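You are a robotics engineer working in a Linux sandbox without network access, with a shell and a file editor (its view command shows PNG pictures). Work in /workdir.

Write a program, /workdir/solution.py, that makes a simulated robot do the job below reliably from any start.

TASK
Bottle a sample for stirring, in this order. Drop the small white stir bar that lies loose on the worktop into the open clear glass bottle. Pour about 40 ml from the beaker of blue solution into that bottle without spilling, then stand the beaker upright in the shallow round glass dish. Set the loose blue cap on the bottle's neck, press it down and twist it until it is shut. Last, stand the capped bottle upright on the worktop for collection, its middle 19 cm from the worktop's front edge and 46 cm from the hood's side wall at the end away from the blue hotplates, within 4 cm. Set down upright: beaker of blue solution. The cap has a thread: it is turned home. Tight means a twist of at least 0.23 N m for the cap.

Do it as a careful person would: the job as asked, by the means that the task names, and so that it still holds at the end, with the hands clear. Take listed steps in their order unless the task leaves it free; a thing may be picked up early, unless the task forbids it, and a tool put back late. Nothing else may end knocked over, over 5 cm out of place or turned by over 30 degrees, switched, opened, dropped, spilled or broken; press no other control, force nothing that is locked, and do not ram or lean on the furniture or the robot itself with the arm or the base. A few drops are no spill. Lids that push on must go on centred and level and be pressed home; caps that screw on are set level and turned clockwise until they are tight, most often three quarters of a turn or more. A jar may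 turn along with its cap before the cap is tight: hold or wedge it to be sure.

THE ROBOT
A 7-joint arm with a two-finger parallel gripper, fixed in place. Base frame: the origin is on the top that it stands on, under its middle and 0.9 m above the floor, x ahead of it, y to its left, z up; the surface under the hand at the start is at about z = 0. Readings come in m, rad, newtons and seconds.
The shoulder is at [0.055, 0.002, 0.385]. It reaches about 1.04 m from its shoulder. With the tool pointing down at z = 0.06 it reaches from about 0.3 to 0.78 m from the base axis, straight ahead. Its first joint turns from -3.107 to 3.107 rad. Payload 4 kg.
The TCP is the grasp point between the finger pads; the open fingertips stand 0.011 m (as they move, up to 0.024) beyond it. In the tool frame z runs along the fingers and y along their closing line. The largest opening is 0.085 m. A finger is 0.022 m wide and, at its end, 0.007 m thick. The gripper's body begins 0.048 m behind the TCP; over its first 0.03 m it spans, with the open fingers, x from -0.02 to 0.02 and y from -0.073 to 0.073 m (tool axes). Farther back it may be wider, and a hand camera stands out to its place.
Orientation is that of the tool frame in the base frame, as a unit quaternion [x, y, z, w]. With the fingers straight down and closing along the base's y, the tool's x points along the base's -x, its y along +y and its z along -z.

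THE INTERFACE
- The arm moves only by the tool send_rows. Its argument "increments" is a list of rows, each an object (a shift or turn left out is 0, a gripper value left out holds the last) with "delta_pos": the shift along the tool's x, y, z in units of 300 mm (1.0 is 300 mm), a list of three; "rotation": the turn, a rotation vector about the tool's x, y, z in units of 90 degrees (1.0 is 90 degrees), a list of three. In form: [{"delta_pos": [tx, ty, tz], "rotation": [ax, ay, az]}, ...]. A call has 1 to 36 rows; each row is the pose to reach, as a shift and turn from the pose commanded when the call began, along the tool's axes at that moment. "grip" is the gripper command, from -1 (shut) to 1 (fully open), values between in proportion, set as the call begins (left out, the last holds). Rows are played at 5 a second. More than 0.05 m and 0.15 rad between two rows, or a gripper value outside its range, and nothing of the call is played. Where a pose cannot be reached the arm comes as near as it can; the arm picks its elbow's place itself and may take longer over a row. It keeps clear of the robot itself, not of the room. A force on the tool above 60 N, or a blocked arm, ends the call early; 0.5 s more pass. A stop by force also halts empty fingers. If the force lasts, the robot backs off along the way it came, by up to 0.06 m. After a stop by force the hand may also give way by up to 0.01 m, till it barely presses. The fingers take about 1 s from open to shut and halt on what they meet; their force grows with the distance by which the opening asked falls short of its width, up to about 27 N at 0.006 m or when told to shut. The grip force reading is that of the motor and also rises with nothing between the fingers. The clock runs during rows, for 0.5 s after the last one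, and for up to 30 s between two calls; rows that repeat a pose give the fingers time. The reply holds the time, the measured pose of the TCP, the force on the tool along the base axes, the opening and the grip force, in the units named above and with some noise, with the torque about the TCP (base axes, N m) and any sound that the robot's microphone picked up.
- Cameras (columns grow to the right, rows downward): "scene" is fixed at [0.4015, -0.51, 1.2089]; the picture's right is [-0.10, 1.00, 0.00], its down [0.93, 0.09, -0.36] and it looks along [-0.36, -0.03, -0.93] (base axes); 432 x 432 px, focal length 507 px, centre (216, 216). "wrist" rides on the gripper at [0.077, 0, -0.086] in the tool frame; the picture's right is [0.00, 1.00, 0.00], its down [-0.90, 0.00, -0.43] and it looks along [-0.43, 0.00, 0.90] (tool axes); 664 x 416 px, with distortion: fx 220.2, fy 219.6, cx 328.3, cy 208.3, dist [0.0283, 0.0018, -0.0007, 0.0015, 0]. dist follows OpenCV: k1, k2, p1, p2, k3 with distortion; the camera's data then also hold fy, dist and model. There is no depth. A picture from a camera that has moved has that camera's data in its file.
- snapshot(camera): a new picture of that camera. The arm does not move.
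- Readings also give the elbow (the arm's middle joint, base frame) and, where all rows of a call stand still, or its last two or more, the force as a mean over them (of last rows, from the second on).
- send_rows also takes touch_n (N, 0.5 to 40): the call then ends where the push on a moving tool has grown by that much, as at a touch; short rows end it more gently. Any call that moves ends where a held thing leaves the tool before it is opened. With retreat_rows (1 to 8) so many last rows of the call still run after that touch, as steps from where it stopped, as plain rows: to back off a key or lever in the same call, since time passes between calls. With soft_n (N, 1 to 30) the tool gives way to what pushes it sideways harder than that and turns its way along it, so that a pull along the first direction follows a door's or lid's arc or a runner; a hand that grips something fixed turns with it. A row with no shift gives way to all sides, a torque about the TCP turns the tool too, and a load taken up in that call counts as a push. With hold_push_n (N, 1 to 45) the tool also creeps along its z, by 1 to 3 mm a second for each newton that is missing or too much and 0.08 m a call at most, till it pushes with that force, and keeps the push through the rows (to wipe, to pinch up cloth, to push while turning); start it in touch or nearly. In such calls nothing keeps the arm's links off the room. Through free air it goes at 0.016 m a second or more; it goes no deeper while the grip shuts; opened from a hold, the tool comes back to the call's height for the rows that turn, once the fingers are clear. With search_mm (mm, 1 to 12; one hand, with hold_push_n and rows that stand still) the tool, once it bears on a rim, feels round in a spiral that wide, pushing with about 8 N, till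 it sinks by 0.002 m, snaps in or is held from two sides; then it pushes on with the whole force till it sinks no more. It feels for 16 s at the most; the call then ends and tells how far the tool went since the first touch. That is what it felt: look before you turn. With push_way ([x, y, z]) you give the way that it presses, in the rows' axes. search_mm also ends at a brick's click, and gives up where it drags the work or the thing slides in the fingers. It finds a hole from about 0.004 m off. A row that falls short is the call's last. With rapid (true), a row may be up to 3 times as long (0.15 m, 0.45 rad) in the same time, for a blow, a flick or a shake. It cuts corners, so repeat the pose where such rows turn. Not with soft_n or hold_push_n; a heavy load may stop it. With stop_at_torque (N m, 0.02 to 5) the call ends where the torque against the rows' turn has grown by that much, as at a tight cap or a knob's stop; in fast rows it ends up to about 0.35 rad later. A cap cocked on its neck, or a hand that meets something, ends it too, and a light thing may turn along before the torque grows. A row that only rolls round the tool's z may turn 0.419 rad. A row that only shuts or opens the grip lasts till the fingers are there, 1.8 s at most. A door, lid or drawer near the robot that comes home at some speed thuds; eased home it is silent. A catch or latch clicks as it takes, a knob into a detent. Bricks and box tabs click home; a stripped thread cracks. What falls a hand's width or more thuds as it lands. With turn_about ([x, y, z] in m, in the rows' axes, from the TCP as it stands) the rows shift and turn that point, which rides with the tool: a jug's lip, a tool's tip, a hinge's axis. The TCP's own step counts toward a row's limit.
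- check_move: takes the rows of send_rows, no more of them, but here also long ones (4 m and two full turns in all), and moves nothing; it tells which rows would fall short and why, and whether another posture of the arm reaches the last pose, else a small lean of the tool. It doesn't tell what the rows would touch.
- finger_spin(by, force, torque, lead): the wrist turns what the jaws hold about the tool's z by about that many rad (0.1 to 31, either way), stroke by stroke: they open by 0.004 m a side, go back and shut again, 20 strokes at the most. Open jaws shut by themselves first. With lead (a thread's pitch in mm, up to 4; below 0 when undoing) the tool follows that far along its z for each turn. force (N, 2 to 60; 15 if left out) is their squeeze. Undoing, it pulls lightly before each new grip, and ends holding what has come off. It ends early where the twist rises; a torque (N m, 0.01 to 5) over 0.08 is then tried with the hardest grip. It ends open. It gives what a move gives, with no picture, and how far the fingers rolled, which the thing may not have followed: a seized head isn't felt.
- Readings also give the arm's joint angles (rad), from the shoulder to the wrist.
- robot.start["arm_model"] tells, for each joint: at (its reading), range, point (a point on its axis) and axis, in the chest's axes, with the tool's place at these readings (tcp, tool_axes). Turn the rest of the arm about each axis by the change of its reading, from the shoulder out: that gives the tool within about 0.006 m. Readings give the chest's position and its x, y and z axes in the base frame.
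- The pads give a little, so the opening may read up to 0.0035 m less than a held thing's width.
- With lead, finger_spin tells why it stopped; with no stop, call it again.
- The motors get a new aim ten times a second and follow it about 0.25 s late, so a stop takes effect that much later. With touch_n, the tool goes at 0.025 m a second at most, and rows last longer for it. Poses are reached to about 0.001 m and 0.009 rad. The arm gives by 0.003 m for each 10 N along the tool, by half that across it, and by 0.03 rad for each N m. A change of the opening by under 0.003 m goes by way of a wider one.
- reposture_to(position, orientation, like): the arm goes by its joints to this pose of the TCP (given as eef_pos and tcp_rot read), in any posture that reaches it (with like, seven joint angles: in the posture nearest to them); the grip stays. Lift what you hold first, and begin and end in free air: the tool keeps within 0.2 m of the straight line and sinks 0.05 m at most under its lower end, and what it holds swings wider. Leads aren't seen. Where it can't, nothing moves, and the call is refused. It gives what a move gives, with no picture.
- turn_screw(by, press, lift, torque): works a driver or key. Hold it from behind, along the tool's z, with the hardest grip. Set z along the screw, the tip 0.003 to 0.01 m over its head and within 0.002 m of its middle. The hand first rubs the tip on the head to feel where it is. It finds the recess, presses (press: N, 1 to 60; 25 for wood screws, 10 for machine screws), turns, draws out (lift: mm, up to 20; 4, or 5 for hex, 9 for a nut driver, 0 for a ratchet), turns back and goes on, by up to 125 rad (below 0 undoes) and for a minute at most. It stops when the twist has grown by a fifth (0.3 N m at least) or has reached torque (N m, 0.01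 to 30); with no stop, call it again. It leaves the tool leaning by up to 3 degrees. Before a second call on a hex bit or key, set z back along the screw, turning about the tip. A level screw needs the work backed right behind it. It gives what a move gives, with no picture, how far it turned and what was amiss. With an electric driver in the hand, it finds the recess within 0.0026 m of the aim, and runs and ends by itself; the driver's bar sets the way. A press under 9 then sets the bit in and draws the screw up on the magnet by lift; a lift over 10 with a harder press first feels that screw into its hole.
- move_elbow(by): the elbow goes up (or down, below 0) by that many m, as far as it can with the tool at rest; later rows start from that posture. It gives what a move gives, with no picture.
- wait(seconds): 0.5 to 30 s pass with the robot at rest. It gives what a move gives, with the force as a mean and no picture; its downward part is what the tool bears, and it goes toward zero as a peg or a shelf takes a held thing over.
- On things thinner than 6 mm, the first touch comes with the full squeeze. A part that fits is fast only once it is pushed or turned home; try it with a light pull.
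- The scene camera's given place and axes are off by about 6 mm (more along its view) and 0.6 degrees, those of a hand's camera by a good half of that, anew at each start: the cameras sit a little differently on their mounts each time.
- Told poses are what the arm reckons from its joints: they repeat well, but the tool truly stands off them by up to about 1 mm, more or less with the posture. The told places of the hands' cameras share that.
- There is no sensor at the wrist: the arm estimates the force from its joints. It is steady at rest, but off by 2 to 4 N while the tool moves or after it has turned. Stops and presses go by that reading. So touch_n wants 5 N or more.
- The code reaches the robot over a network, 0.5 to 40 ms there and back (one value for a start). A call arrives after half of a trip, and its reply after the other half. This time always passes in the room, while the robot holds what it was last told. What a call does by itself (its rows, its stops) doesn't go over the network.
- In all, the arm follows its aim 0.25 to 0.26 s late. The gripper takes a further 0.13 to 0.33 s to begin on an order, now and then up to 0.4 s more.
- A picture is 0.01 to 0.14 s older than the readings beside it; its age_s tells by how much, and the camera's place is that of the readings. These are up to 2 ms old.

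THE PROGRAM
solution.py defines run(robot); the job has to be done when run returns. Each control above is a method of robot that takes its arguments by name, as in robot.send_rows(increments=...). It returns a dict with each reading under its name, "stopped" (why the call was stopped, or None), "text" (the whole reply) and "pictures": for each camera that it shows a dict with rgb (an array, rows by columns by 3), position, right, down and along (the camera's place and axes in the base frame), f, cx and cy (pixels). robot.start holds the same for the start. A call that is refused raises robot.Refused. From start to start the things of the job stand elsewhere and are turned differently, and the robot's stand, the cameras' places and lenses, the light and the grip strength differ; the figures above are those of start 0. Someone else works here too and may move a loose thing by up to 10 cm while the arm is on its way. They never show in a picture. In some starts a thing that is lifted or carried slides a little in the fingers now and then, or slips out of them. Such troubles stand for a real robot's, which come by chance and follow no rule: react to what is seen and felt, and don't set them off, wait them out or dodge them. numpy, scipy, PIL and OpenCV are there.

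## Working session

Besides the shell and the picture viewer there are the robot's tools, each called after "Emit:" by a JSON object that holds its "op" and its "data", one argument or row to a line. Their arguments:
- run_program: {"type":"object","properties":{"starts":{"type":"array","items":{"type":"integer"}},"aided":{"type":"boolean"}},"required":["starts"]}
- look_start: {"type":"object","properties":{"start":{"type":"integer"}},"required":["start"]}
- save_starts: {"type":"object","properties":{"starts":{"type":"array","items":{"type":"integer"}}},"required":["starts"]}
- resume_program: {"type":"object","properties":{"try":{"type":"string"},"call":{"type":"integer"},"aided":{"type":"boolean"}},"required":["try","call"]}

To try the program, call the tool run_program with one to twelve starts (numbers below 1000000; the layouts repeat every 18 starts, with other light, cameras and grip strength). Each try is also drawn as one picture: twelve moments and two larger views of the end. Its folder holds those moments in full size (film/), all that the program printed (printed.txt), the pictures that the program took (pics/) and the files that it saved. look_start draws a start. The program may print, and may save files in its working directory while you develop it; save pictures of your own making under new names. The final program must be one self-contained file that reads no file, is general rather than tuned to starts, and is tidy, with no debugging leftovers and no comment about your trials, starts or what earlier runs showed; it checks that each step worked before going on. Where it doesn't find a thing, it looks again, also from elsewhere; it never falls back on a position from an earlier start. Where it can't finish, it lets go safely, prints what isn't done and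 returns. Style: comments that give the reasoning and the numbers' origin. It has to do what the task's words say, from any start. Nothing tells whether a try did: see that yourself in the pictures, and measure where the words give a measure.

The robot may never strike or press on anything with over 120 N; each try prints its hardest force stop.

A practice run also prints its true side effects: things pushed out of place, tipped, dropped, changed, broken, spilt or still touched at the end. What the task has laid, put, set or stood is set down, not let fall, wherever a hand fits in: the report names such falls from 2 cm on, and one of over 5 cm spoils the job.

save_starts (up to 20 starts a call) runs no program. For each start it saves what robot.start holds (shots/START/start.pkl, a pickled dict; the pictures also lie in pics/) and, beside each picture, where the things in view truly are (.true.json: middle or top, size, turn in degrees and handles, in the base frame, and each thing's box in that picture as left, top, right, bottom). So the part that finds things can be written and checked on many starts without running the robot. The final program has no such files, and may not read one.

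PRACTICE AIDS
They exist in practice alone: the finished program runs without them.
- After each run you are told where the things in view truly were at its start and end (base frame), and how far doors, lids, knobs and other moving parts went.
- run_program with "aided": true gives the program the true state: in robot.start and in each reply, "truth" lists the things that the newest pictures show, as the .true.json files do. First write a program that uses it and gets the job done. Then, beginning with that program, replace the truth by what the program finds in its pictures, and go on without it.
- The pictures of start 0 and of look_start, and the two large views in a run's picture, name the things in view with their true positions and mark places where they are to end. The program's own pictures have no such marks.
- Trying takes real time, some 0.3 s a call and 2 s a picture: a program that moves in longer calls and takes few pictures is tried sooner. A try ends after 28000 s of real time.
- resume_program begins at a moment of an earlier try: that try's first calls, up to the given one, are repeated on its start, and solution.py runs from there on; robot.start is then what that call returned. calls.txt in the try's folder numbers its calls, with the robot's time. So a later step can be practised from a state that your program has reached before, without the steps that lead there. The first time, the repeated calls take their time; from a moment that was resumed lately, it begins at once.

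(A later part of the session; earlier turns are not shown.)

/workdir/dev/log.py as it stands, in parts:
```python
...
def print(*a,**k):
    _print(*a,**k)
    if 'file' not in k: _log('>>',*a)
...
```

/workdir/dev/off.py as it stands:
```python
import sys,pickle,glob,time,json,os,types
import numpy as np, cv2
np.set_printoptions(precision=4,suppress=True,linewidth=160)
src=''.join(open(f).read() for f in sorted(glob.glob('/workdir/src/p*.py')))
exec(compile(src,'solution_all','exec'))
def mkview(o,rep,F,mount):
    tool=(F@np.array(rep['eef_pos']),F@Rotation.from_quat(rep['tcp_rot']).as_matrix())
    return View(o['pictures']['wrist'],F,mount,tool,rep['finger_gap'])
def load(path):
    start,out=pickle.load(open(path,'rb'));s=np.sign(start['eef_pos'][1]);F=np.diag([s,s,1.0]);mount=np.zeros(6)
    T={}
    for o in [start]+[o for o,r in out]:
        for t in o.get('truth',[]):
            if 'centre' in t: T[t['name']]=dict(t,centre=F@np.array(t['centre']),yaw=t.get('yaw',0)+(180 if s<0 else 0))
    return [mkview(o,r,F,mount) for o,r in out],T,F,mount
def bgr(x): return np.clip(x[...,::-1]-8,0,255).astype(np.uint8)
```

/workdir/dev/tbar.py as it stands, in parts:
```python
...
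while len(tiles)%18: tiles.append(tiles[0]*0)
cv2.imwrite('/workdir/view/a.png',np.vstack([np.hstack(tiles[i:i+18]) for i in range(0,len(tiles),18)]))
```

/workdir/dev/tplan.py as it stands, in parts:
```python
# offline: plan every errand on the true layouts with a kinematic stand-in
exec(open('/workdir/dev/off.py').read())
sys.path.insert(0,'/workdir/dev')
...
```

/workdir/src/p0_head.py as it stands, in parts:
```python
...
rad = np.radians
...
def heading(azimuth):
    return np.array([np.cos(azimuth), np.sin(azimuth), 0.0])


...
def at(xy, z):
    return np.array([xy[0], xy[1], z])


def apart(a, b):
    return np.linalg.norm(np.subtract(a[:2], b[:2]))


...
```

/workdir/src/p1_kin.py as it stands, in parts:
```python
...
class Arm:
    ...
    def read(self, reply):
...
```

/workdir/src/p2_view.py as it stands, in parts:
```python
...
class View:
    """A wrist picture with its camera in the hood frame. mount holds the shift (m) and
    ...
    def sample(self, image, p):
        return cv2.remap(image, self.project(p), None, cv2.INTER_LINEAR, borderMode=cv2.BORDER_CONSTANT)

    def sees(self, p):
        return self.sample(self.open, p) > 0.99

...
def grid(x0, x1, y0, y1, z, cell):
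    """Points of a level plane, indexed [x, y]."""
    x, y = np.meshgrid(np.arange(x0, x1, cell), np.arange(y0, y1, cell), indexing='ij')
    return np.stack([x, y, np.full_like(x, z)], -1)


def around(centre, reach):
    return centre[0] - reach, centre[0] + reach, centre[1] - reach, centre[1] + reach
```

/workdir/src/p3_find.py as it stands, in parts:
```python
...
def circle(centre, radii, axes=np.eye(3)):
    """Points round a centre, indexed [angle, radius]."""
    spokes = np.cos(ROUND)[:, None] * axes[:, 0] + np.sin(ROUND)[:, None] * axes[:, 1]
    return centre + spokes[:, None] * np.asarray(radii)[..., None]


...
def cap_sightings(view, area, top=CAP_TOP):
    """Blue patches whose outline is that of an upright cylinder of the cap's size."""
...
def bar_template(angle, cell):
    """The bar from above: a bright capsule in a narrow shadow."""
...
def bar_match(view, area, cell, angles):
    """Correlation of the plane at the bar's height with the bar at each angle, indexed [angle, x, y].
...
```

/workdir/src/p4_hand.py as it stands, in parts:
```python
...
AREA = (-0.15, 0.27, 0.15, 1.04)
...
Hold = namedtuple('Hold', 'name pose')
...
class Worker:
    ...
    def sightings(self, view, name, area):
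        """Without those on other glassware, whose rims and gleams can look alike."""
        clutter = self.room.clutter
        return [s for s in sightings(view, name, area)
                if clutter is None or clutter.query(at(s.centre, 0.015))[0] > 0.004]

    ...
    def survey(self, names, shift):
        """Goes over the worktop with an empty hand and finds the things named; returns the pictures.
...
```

View /workdir/runs/018_start6/film.png

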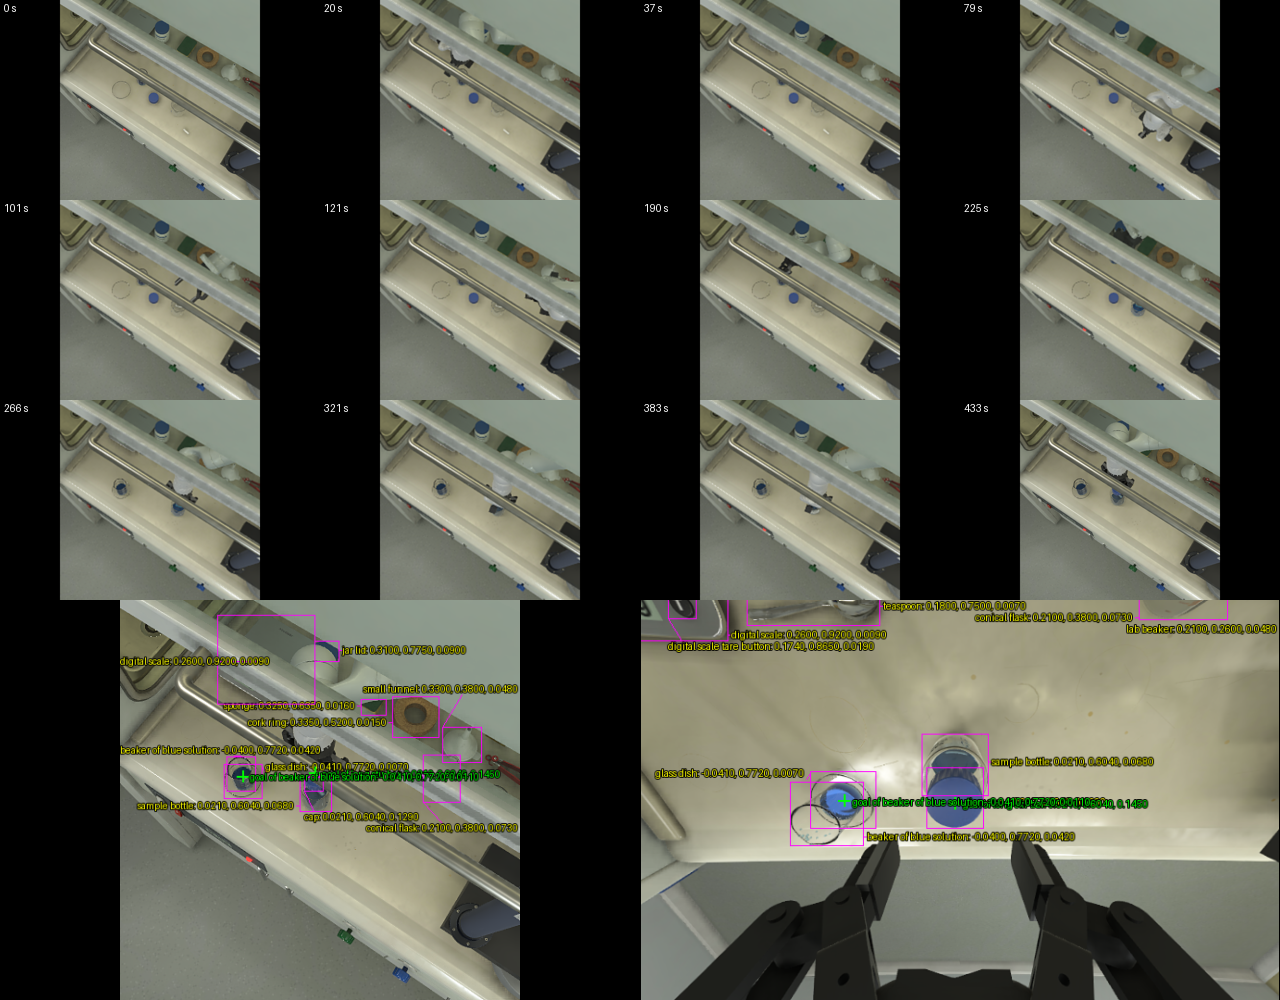

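```bash
cd /workdir && cut -c1-170 runs/018_start6/log.txt | awk '/FOUND/{f=1} f' | head -330 | grep -v "^CALL\|END plan" | cut -c1-150 | awk '!/^  /{print} /^  /{if (NF>16) print}' | head -150
```

```text
FOUND {'beaker': [0.0574, 0.7189], 'dish': [-0.0408, 0.7713], 'bottle': [0.0309, 0.4961], 'cap': [0.0092, 0.6196], 'bar': [-0.0385, 0.4073]} {'beaker'
>> Next: drop the stir bar into the bottle.
LOOK 13 beaker[-1, -1] dish[0, -1] bottle[0, 0] cap[-1, 0] bar[-1, -1]
END undisturbed True 0.7s
LOOK 14 beaker[-1, -1] dish[0, -1] bottle[0, 0] cap[-1, 0] bar[-1, 0]
END sight ([-0.038, 0.4083, 0.007], 1.0) 0.3s
END feel_down -0.0005978260458602072 0.0s
END take  2.1s
LOOK 15 beaker[-1, -1] dish[0, -1] bottle[0, 0] cap[-1, 0] HELD [-0.1, -0.2, -0.1] yaw -20.0/160 tilt 61/60
END undisturbed True 0.4s
END bring  0.6s
END feel_down -0.0006444554841371908 0.0s
  97.8 [0.0447, 0.4912, 0.1644] az160 l60 gap 0.0224 ff 0.1 F [-1.1, 0.6, 0.0] Tz 0.08 heard: thud
LOOK 16 beaker[-1, -1] dish[0, -1] bottle[1, 0] cap[-1, 0]
END sight ([0.0307, 0.4962, 0.138], np.float64(1.0)) 0.0s
LOOK 17 beaker[-1, -1] dish[0, -1] bottle[1, 0] cap[-1, 0]
END sight ([0.0305, 0.4962, 0.138], np.float64(1.0)) 0.0s
LOOK 18 beaker[-1, -1] dish[0, -1] bottle[1, 0] cap[-1, 0]
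END sight ([0.0304, 0.4962, 0.138], np.float64(0.99)) 0.0s
LOOK 19 beaker[-1, -1] dish[0, -1] bottle[1, 0] cap[-1, 0]
END sight ([0.0309, 0.4965, 0.138], np.float64(1.0)) 0.1s
LOOK 20
LOOK 21
LOOK 22
LOOK 23
LOOK 24
LOOK 25
LOOK 26
LOOK 27
LOOK 28
LOOK 29
LOOK 30
LOOK 31
>> Next: pour 40 ml into the bottle.
LOOK 32 bottle[0, 0] beaker[-1, -1] dish[0, -1] cap[-1, 0]
END undisturbed True 0.5s
LOOK 33 bottle[0, 0] beaker[0, -1] dish[0, -1] cap[-1, 0]
END sight ([0.0586, 0.7188, 0.077], np.float64(0.93)) 0.2s
END feel_down 0.0004000000000000045 0.0s
END take  5.0s
LOOK 34 bottle[0, 0] dish[0, -1] cap[-1, 0] HELD [0.5, -1.8, 0.2] yaw -73.0/108 tilt 0/0
END gauge 79.9 0.1s
LOOK 35 bottle[0, 0] dish[0, -1] cap[-1, 0] HELD [0.8, 1.6, -2.7] yaw 21.0/-160 tilt 0/0
END undisturbed True 0.4s
END bring  1.3s
LOOK 36 bottle[0, 1] dish[0, -1] cap[-1, 0] HELD [0.9, 0.6, -2.0] yaw 21.0/-160 tilt 0/0
END gauge 85.2 0.1s
LOOK 37 bottle[0, 1] dish[0, -1] cap[-1, 0] HELD [1.6, 1.6, -0.2] yaw 19.0/-160 tilt 40/40
LOOK 38 bottle[-1, 0] dish[0, -1] cap[-1, 0] HELD [1.6, 1.6, -0.2] yaw 19.0/-160 tilt 40/40
LOOK 39 bottle[-1, 0] dish[0, -1] cap[-1, 0] HELD [1.5, 1.0, -2.0] yaw 19.0/-160 tilt 0/0
END gauge 40.0 0.1s
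>> Next: stand the beaker in the dish.
LOOK 40 bottle[-1, 0] dish[0, -1] cap[-1, 0] HELD [2.0, -0.4, -2.1] yaw -30.0/150 tilt 0/0
END undisturbed True 0.4s
END bring  0.5s
LOOK 41 bottle[-1, 0] dish[1, -1] cap[-1, 0] HELD [2.0, -0.4, -2.1] yaw -30.0/150 tilt 0/0
  233.9 [-0.0388, 0.7708, 0.0495] az151 l45 gap 0.0556 ff 32.4 F [-0.6, 0.6, 0.8] Tz 0.04 stopped in row 16: the force on the tool changed by as much 
END feel_down 0.001653135041307062 0.0s
END release  0.0s
LOOK 42 bottle[-1, 0] dish[1, -1] cap[-1, 0] beaker[0, 0]
END undisturbed True 0.6s
LOOK 43 bottle[-1, 0] dish[1, -1] cap[-1, 0] beaker[2, -1]
END undisturbed True 0.6s
>> Next: set the cap on the bottle.
LOOK 44 bottle[-1, 0] dish[1, 0] cap[-1, 0] beaker[2, -1]
END undisturbed True 0.6s
LOOK 45 bottle[-1, 0] dish[1, 0] cap[-1, 0] beaker[2, -1]
END sight ([0.0101, 0.6201, 0.027], np.float64(0.92)) 0.0s
END feel_down -0.0001999999999999988 0.0s
END take  1.2s
LOOK 46 bottle[-1, 0] dish[1, 0] beaker[2, -1] HELD [-0.4, 0.2, 0.2] yaw -90.0/-0 tilt 0/0
END undisturbed True 0.4s
END bring  0.5s
  263.6 [0.0313, 0.4958, 0.1621] az-0 l0 gap 0.0467 ff 33.3 F [1.2, 0.6, 2.2] Tz -0.13 stopped in row 7: the force on the tool changed by as much as w
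  266.0 [0.0313, 0.4962, 0.1622] az0 l-0 gap 0.0467 ff 33.5 F [0.0, -0.6, 1.0] Tz 0.0 stopped in row 4: the force on the tool changed by as much as wa
END feel_down 0.01620000000000002 0.0s
  283.6 [0.0301, 0.4974, 0.1464] az-0 l0 gap 0.0467 ff 33.2 F [-0.3, 0.2, 8.1] Tz -0.06 the tool went since the first touch: [-0.0011, 0.001, -0.0156]
END release  0.0s
>> Next: tighten the cap.
LOOK 47 dish[1, 0] beaker[2, -1] capped[1, -1]
END undisturbed True 0.4s
LOOK 48 dish[1, 0] beaker[2, -1] capped[-3, 0]
END sight ([0.0284, 0.4972, 0.144], np.float64(0.77)) 0.0s
END feel_down -9.999999999998899e-05 0.0s
END take  2.9s
>> stroke push 27 sunk 1.00 1.00 z 0.1421 twist 0.05
END feel_down -0.0002999999999999947 0.0s
>> stroke push 27 sunk 0.90 1.40 z 0.1408 twist -0.02
END feel_down 0.0 0.0s
>> stroke push 32 sunk 0.90 1.10 z 0.1413 twist 0.42
END feel_down -0.0006999999999999784 0.0s
>> stroke push 33 sunk 9.90 5.90 z 0.1267 twist 0.41
END feel_down 0.00020000000000000573 0.0s
>> stroke push 33 sunk 10.40 5.30 z 0.1279 twist 0.42
>> Next: stand the bottle at its place.
LOOK 49 dish[1, 0] beaker[2, -1] capped[0, 1]
END undisturbed True 0.4s
LOOK 50 dish[1, 0] beaker[2, -1] capped[1, 1]
END sight ([0.0277, 0.5233, 0.144], np.float64(0.9)) 0.0s
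END feel_down -0.0002999999999999947 0.0s
END take  1.8s
  430.4 [0.022, 0.6037, 0.144] az-0 l-0 gap 0.0467 ff 33.5 F [-0.9, 0.1, -0.6] Tz 0.07 stopped in row 10: the force on the tool changed by as much as 
END feel_down 0.0 0.0s
END release  0.0s
LOOK 51 dish[1, 0] beaker[2, -1] capped[0, -1]
END undisturbed True 0.4s
>> Done, with 40 ml poured.
```

```bash
cd /workdir && cat >> dev/off.py <<'E'
def lv(run,n):
    args,places,hold,truth=pickle.load(open(f'/workdir/runs/{run}/v{n:03d}.pkl','rb')); return View(*args),places,(Hold(*hold) if hold else None),truth
E
cat > dev/vm.py <<'E'
# usage: vm.py cols scale crop|- run:n,n,n ...
exec(open('/workdir/dev/off.py').read())
cols,sc,crop=int(sys.argv[1]),float(sys.argv[2]),sys.argv[3]; ims=[]
for a in sys.argv[4:]:
    run,ns=a.split(':')
    for n in map(int,ns.split(',')):
        im=bgr(lv(run,n)[0].rgb)
        if crop!='-': x0,y0,x1,y1=map(int,crop.split(',')); im=im[y0:y1,x0:x1]
        im=cv2.resize(im,None,fx=sc,fy=sc,interpolation=cv2.INTER_CUBIC if sc>1 else cv2.INTER_AREA); cv2.putText(im,f'{run[:14]} {n}',(3,14),0,0.45,(0,0,255),1); ims.append(im)
while len(ims)%cols: ims.append(ims[0]*0)
cv2.imwrite('/workdir/view/a.png',np.vstack([np.hstack(ims[i:i+cols]) for i in range(0,len(ims),cols)]))
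E
python3 dev/vm.py 4 1.5 208,90,448,390 018_start6:16,17,18,19,35,36,39,48; awk '/Next: tighten/{f=1} /Next: stand the bottle/{f=0} f' runs/018_start6/log.txt | grep "^  " | cut -c1-110 | sed -n 4,50p
```

```text
  304.4 [0.0314, 0.4962, 0.215] az-0 l0 gap 0.0659 ff 0.0 F [1.2, 2.0, 0.3] Tz -0.02
  305.7 [0.0278, 0.4965, 0.2039] az-0 l0 gap 0.0659 ff 0.1 F [-0.1, 1.2, -0.1] Tz 0.14
  309.1 [0.0287, 0.4975, 0.1439] az-0 l0 gap 0.0659 ff 0.0 F [0.1, 1.8, 2.6] Tz 0.0
  311.1 [0.0287, 0.4973, 0.1441] az-0 l0 gap 0.0467 ff 33.4 F [0.5, 1.2, 2.1] Tz -0.04
  313.3 [0.0284, 0.4978, 0.1441] az-0 l0 gap 0.0467 ff 33.0 F [0.8, -5.5, 23.2] Tz -0.14
  317.2 [0.0299, 0.4995, 0.1431] az-85 l-0 gap 0.0467 ff 33.0 F [3.3, -2.5, 25.5] Tz 0.05
  321.1 [0.0314, 0.4986, 0.1421] az-170 l-0 gap 0.0467 ff 33.4 F [6.7, -7.1, 24.9] Tz 0.33
  322.7 [0.0313, 0.4986, 0.1422] az-170 l-0 gap 0.0659 ff 0.1 F [2.4, -0.3, 0.6] Tz 0.28
  323.6 [0.0284, 0.4972, 0.1461] az-170 l-0 gap 0.0659 ff 0.2 F [0.5, 0.0, -0.5] Tz 0.33
  328.7 [0.0315, 0.4986, 0.1519] az0 l-0 gap 0.0659 ff 0.0 F [-1.1, -0.3, 1.7] Tz -0.09
  329.8 [0.0315, 0.4984, 0.1427] az-0 l-0 gap 0.0659 ff 0.1 F [2.2, -0.2, -1.0] Tz 0.07
  331.8 [0.0314, 0.4984, 0.1431] az0 l0 gap 0.0464 ff 33.6 F [2.3, -0.6, -0.4] Tz 0.04
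  334.0 [0.0309, 0.4993, 0.1431] az0 l0 gap 0.0464 ff 33.4 F [3.8, -7.0, 23.3] Tz -0.02
  337.9 [0.0294, 0.5007, 0.1422] az-85 l-0 gap 0.0464 ff 33.9 F [0.4, -5.5, 25.7] Tz 0.02
  341.8 [0.0268, 0.5035, 0.1408] az-170 l-0 gap 0.0459 ff 33.6 F [-1.8, -3.7, 26.4] Tz 0.32
  343.5 [0.0265, 0.5037, 0.1408] az-170 l-0 gap 0.0659 ff 0.0 F [1.6, 0.6, -1.8] Tz 0.34
  344.4 [0.0317, 0.4987, 0.1424] az-170 l0 gap 0.0659 ff 0.0 F [2.3, 0.2, -2.1] Tz 0.24
  349.6 [0.0263, 0.5032, 0.1517] az0 l0 gap 0.0659 ff 0.0 F [2.0, 1.3, -2.1] Tz 0.01
  350.7 [0.0265, 0.5034, 0.143] az-0 l0 gap 0.0659 ff 0.1 F [-0.9, 0.3, 1.9] Tz 0.04
  352.5 [0.0265, 0.5035, 0.1433] az-0 l0 gap 0.0464 ff 33.6 F [-0.8, 0.2, 1.9] Tz 0.03
  354.6 [0.0263, 0.5042, 0.1433] az0 l0 gap 0.0464 ff 33.5 F [0.4, -6.6, 27.0] Tz 0.01
  358.5 [0.0253, 0.5062, 0.1424] az-85 l-0 gap 0.0464 ff 33.3 F [0.6, -6.2, 30.1] Tz 0.2
  362.4 [0.0268, 0.5103, 0.1413] az-169 l-1 gap 0.0464 ff 33.4 F [2.3, -1.3, 31.2] Tz 0.73
  364.4 [0.0267, 0.5099, 0.1415] az-169 l-1 gap 0.0664 ff 0.1 F [0.9, -1.6, -0.1] Tz 0.31
  365.3 [0.0271, 0.5041, 0.1404] az-170 l-0 gap 0.0664 ff 0.0 F [0.5, -1.2, -0.3] Tz 0.39
  370.4 [0.0264, 0.5101, 0.1515] az-0 l-0 gap 0.0664 ff 0.0 F [0.2, -0.8, 2.1] Tz 0.08
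  371.5 [0.0269, 0.5099, 0.1423] az-0 l-0 gap 0.0664 ff 0.0 F [-0.6, 0.1, -1.3] Tz -0.03
  373.3 [0.0269, 0.51, 0.1424] az-0 l-0 gap 0.0467 ff 33.0 F [-0.5, -0.3, -1.6] Tz -0.03
  375.4 [0.0257, 0.5115, 0.1425] az-0 l-0 gap 0.0467 ff 33.7 F [2.4, -9.1, 27.4] Tz -0.06
  379.4 [0.0243, 0.5164, 0.1326] az-85 l-1 gap 0.0459 ff 30.3 F [-1.2, -0.3, 31.6] Tz 0.49
  383.3 [0.0266, 0.517, 0.1267] az-170 l-0 gap 0.0464 ff 31.2 F [3.4, -1.9, 33.2] Tz 0.68
  385.4 [0.0265, 0.5165, 0.1268] az-170 l-0 gap 0.0659 ff 0.0 F [-0.1, 0.2, -2.3] Tz 0.27
  386.3 [0.0263, 0.5105, 0.1237] az-170 l0 gap 0.0659 ff 0.0 F [-0.2, 0.8, -4.4] Tz 0.31
  391.4 [0.0271, 0.5172, 0.1524] az-0 l-0 gap 0.0659 ff 0.1 F [-0.4, -1.3, -1.5] Tz -0.25
  392.5 [0.0266, 0.5164, 0.1432] az-0 l-0 gap 0.0659 ff 0.0 F [-0.3, 1.1, 0.9] Tz 0.17
  394.4 [0.0266, 0.5167, 0.1436] az-0 l-0 gap 0.0467 ff 32.7 F [-0.8, 0.8, 1.0] Tz 0.15
  396.5 [0.0262, 0.5177, 0.1436] az0 l0 gap 0.0467 ff 33.1 F [1.3, -6.2, 28.3] Tz 0.22
  400.4 [0.0246, 0.5233, 0.1332] az-84 l-1 gap 0.0464 ff 30.5 F [-1.3, 1.8, 28.9] Tz 0.62
  404.3 [0.0268, 0.5237, 0.1279] az-169 l-0 gap 0.0464 ff 30.1 F [1.5, 0.5, 31.9] Tz 0.91
  406.2 [0.0268, 0.5236, 0.1281] az-169 l-0 gap 0.0659 ff 0.0 F [-0.7, 0.4, -0.2] Tz 0.49
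  407.1 [0.0264, 0.5171, 0.1259] az-170 l0 gap 0.0659 ff 0.0 F [0.0, 3.4, -0.8] Tz 0.5
  408.9 [0.0269, 0.5168, 0.2152] az-170 l0 gap 0.0659 ff 0.1 F [0.2, 0.6, -1.5] Tz 0.52
```

View /workdir/view/a.png

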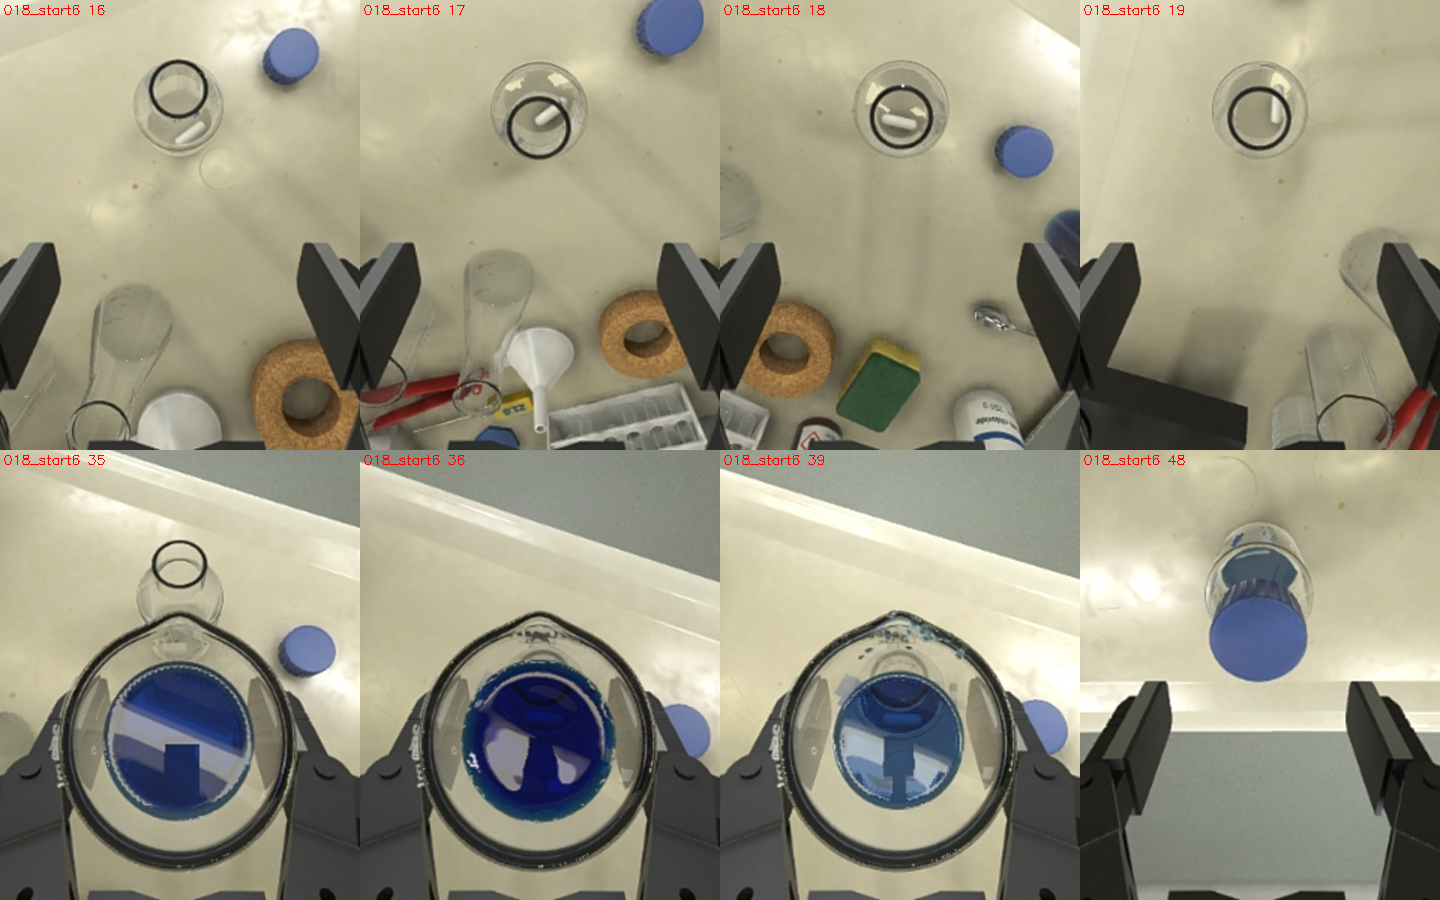

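```bash
cd /workdir && cat > dev/t7.py <<'E'
exec(open('/workdir/dev/off.py').read())
for n in list(range(16,32))+list(range(1,13)):
    v,P,h,T=lv('018_start6',n); c=np.array([0.031,0.496,0.138])
    if not v.sees(circle(at(c,0.007),[0.03])).all(): continue
    m,pl=bar_match(v,around(c,0.045),0.001,rad(np.arange(0,180,10)))
    i,x,y=np.unravel_index(m.argmax(),m.shape); ce=pl[x,y]
    level=np.median(v.sample(v.white,circle(ce,[0.002]))); bare=np.median(v.sample(v.white,circle(ce,[0.024])))
    ends = v.sample(v.white, ce + np.multiply.outer([[-0.0115, -0.0195], [0.0115, 0.0195]], heading(rad(10*i))))
    print(n,m.max().round(2),((ce-c)[:2]*1000).round(),10*i,round(level-bare,2),(ends[:,0]-ends[:,1]).round(2),np.median(v.sample(v.blue,circle(ce,[0.002]))).round(2), len(sightings(v,'bar',around(c,0.035))), T.get('long stir bar',{}).get('centre'))
for n in (47,48,49,50,51):
    v,P,h,T=lv('018_start6',n); t=np.array(T['cap']['centre'])
    print(n,t,[[(((s.centre-t)[:2]*1000).round(1),round(s.score,2)) for s in cap_sightings(v,around(t,0.07),top)] for top in (0.144,t[2]+0.013,t[2]+0.014)])
E
python3 dev/t7.py
```

```text
16 0.38 [-13.   8.] 80 -0.05 [1.21 1.33] 0.01 0 [0.046, 0.502, 0.01]
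17 0.43 [16. -1.] 100 0.42 [-0.13  0.78] 0.1 0 [0.046, 0.502, 0.01]
18 0.41 [14.  6.] 110 0.42 [0.55 0.64] 0.09 0 [0.046, 0.502, 0.01]
19 0.42 [18.  0.] 130 0.18 [0.84 1.59] 0.08 0 [0.046, 0.502, 0.01]
20 0.41 [-16. -21.] 150 0.1 [0.2  0.07] 0.02 0 [0.046, 0.502, 0.01]
21 0.44 [ 20. -22.] 40 0.43 [0.25 0.72] 0.19 1 [0.046, 0.502, 0.01]
22 0.51 [13.  8.] 100 0.39 [0.35 0.42] 0.1 1 [0.046, 0.502, 0.01]
23 0.56 [16.  1.] 110 0.31 [0.12 0.23] 0.07 1 [0.046, 0.502, 0.01]
24 0.34 [-23.  16.] 50 0.11 [0.01 0.24] 0.02 0 [0.046, 0.502, 0.01]
27 0.52 [14.  1.] 100 0.23 [0.25 0.19] 0.05 1 [0.046, 0.502, 0.01]
31 0.41 [ 9. 10.] 90 0.29 [0.59 0.31] 0.1 0 [0.046, 0.502, 0.01]
1 0.42 [-18. -20.] 150 0.09 [0.21 0.08] 0.02 0 [-0.037, 0.408, 0.005]
2 0.5 [ 22. -15.] 60 0.38 [0.3  0.03] 0.19 1 [-0.037, 0.408, 0.005]
3 0.47 [-10.   0.] 80 0.0 [0.23 0.09] 0.01 0 [-0.037, 0.408, 0.005]
4 0.45 [ 22. -20.] 60 0.11 [0.07 0.02] 0.0 1 [-0.037, 0.408, 0.005]
8 0.38 [-23.  -7.] 140 0.4 [0.04 0.41] 0.13 0 [-0.037, 0.408, 0.005]
12 0.37 [17. 23.] 90 -0.08 [-0.01  0.19] 0.04 0 [-0.037, 0.408, 0.005]
47 [0.031 0.497 0.133] [[(array([-2.9,  0.1]), np.float64(0.82))], [(array([-1.5,  0.1]), np.float64(0.9))], [(array([-0.8,  0. ]), np.float64(0.93))]]
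48 [0.031 0.497 0.133] [[(array([-2.7,  0.2]), np.float64(0.8))], [(array([-1.3,  0. ]), np.float64(0.92))], [(array([-0.6, -0. ]), np.float64(0.94))]]
49 [0.027 0.523 0.129] [[(array([0.6, 0.5]), np.float64(0.83))], [(array([-0.8,  0.5]), np.float64(0.89))], [(array([-0.1,  0.5]), np.float64(0.89))]]
50 [0.027 0.523 0.129] [[(array([0.8, 0.3]), np.float64(0.88))], [(array([-0.7,  0.3]), np.float64(0.94))], [(array([0. , 0.3]), np.float64(0.93))]]
51 [0.021 0.604 0.129] [[(array([1.1, 0. ]), np.float64(0.85))], [(array([-0.3,  0. ]), np.float64(0.9))], [(array([0.4, 0. ]), np.float64(0.86))]]
```

```bash
cd /workdir && cat > dev/t7.py <<'E'
exec(open('/workdir/dev/off.py').read())
def mk(lo):
  def bar_match(view, area, cell, angles):
    plane = grid(*area, 0.007, cell)
    white = view.sample(view.white, plane)
    k=(int(0.025 / cell) | 1,) * 2
    if lo: white = np.maximum(white, cv2.blur(white,k)-lo)
    if lo: white = np.maximum(white, cv2.blur(white,k)-lo)
    white -= cv2.blur(white, k)
    n = int(0.022 / cell)
    match = np.array([cv2.matchTemplate(white, bar_template(a, cell), cv2.TM_CCOEFF_NORMED) for a in angles])
    return match * ndimage.minimum_filter(view.sees(plane), n + 1)[n:-n, n:-n], plane[n:-n, n:-n]
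  return bar_match
SV=[load(f'runs/017_start{n}/survey.pkl') for n in (3,1,17)]
for lo in (0,0.2,0.1,0.05):
  bar_match=mk(lo); out=[]
  for n in list(range(16,32))+list(range(1,13)):
    v,P,h,T=lv('018_start6',n); c=np.array([0.031,0.496,0.138])
    if not v.sees(circle(at(c,0.007),[0.03])).all(): continue
    out.append((n,[(round(float(s.score),2),round(1000*apart(s.centre,[0.046,0.502]))) for s in sightings(v,'bar',around(c,0.035))]))
  print(lo,out)
  for V,T,F,m in SV:
    f=[s for v in V for s in sightings(v,'bar',AREA)]; t=T['long stir bar']['centre']
    print('   true',[round(float(s.score),2) for s in f if apart(s.centre,t)<0.01],'false',[round(float(s.score),2) for s in f if apart(s.centre,t)>0.01])
E
python3 dev/t7.py
```

```text
0 [(16, []), (17, []), (18, []), (19, []), (20, []), (21, [(0.75, 15)]), (22, [(0.44, 3)]), (23, [(0.51, 5)]), (24, []), (27, [(0.4, 5)]), (31, []), (1, []), (2, [(0.76, 15)]), (3, []), (4, [(0.47, 21)]), (8, []), (12, [])]
   true [1.0, 1.0, 0.95, 1.0, 1.0, 1.0] false [0.69, 0.75, 0.59, 0.68, 0.68, 0.68]
   true [0.98, 1.0, 1.0] false [0.58, 0.51, 0.46, 0.45, 0.54]
   true [1.0, 1.0, 1.0, 0.71, 0.97, 1.0, 1.0] false [0.67, 0.59, 0.52, 0.67, 0.66, 0.56]
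0.2 [(16, [(0.64, 1)]), (17, []), (18, [(0.63, 1)]), (19, []), (20, [(0.42, 2)]), (21, [(0.78, 15)]), (22, [(0.9, 2)]), (23, [(0.54, 5)]), (24, []), (27, [(0.48, 5)]), (31, [(0.41, 43)]), (1, []), (2, [(0.76, 15)]), (3, []), (4, [(0.47, 21)]), (8, []), (12, [(0.41, 43), (0.39, 20)])]
   true [1.0, 1.0, 1.0, 1.0, 1.0] false [0.69, 1.0, 0.82, 0.59, 0.73, 0.54, 0.69, 0.68]
   true [1.0, 1.0, 1.0] false [0.56, 0.58, 0.54, 0.49, 0.5, 0.45, 0.53]
   true [1.0, 1.0, 1.0, 0.98, 1.0, 1.0, 1.0] false [0.67, 0.6, 0.67, 0.92, 0.63, 0.57, 0.44]
0.1 [(16, [(0.82, 2)]), (17, []), (18, [(0.66, 2)]), (19, []), (20, [(0.46, 2)]), (21, [(0.76, 15), (0.4, 31)]), (22, [(0.97, 2)]), (23, [(0.59, 4)]), (24, []), (27, [(0.5, 5)]), (31, [(0.57, 43)]), (1, []), (2, [(0.75, 15)]), (3, [(0.4, 27)]), (4, [(0.47, 21)]), (8, []), (12, [(0.58, 43), (0.51, 20)])]
   true [1.0, 1.0, 1.0, 1.0, 1.0] false [0.7, 1.0, 0.91, 0.58, 0.83, 0.53, 0.74, 0.68]
   true [1.0, 1.0, 1.0] false [0.52, 0.56, 0.58, 0.55, 0.51, 0.58, 0.46, 0.42]
   true [1.0, 1.0, 1.0, 1.0, 1.0, 1.0, 1.0] false [0.67, 0.59, 0.67, 1.0, 0.76, 0.6, 0.49, 0.51]
0.05 [(16, [(0.91, 2)]), (17, []), (18, [(0.67, 2)]), (19, []), (20, [(0.43, 3)]), (21, [(0.75, 15), (0.4, 31)]), (22, [(0.98, 2)]), (23, [(0.61, 3)]), (24, []), (27, [(0.49, 6)]), (31, [(0.65, 43)]), (1, []), (2, [(0.75, 15)]), (3, [(0.43, 27)]), (4, []), (8, [(0.5, 45)]), (12, [(0.67, 43), (0.55, 20)])]
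   true [1.0, 1.0, 1.0, 1.0, 1.0] false [0.59, 0.72, 1.0, 0.58, 0.92, 0.91, 0.52, 0.74, 0.66]
   true [1.0, 1.0, 1.0] false [0.53, 0.55, 0.56, 0.58, 0.54, 0.51, 0.47]
   true [1.0, 1.0, 1.0, 1.0, 1.0, 1.0, 1.0] false [0.67, 0.53, 0.61, 0.66, 1.0, 0.86, 0.64, 0.52, 0.51]
```

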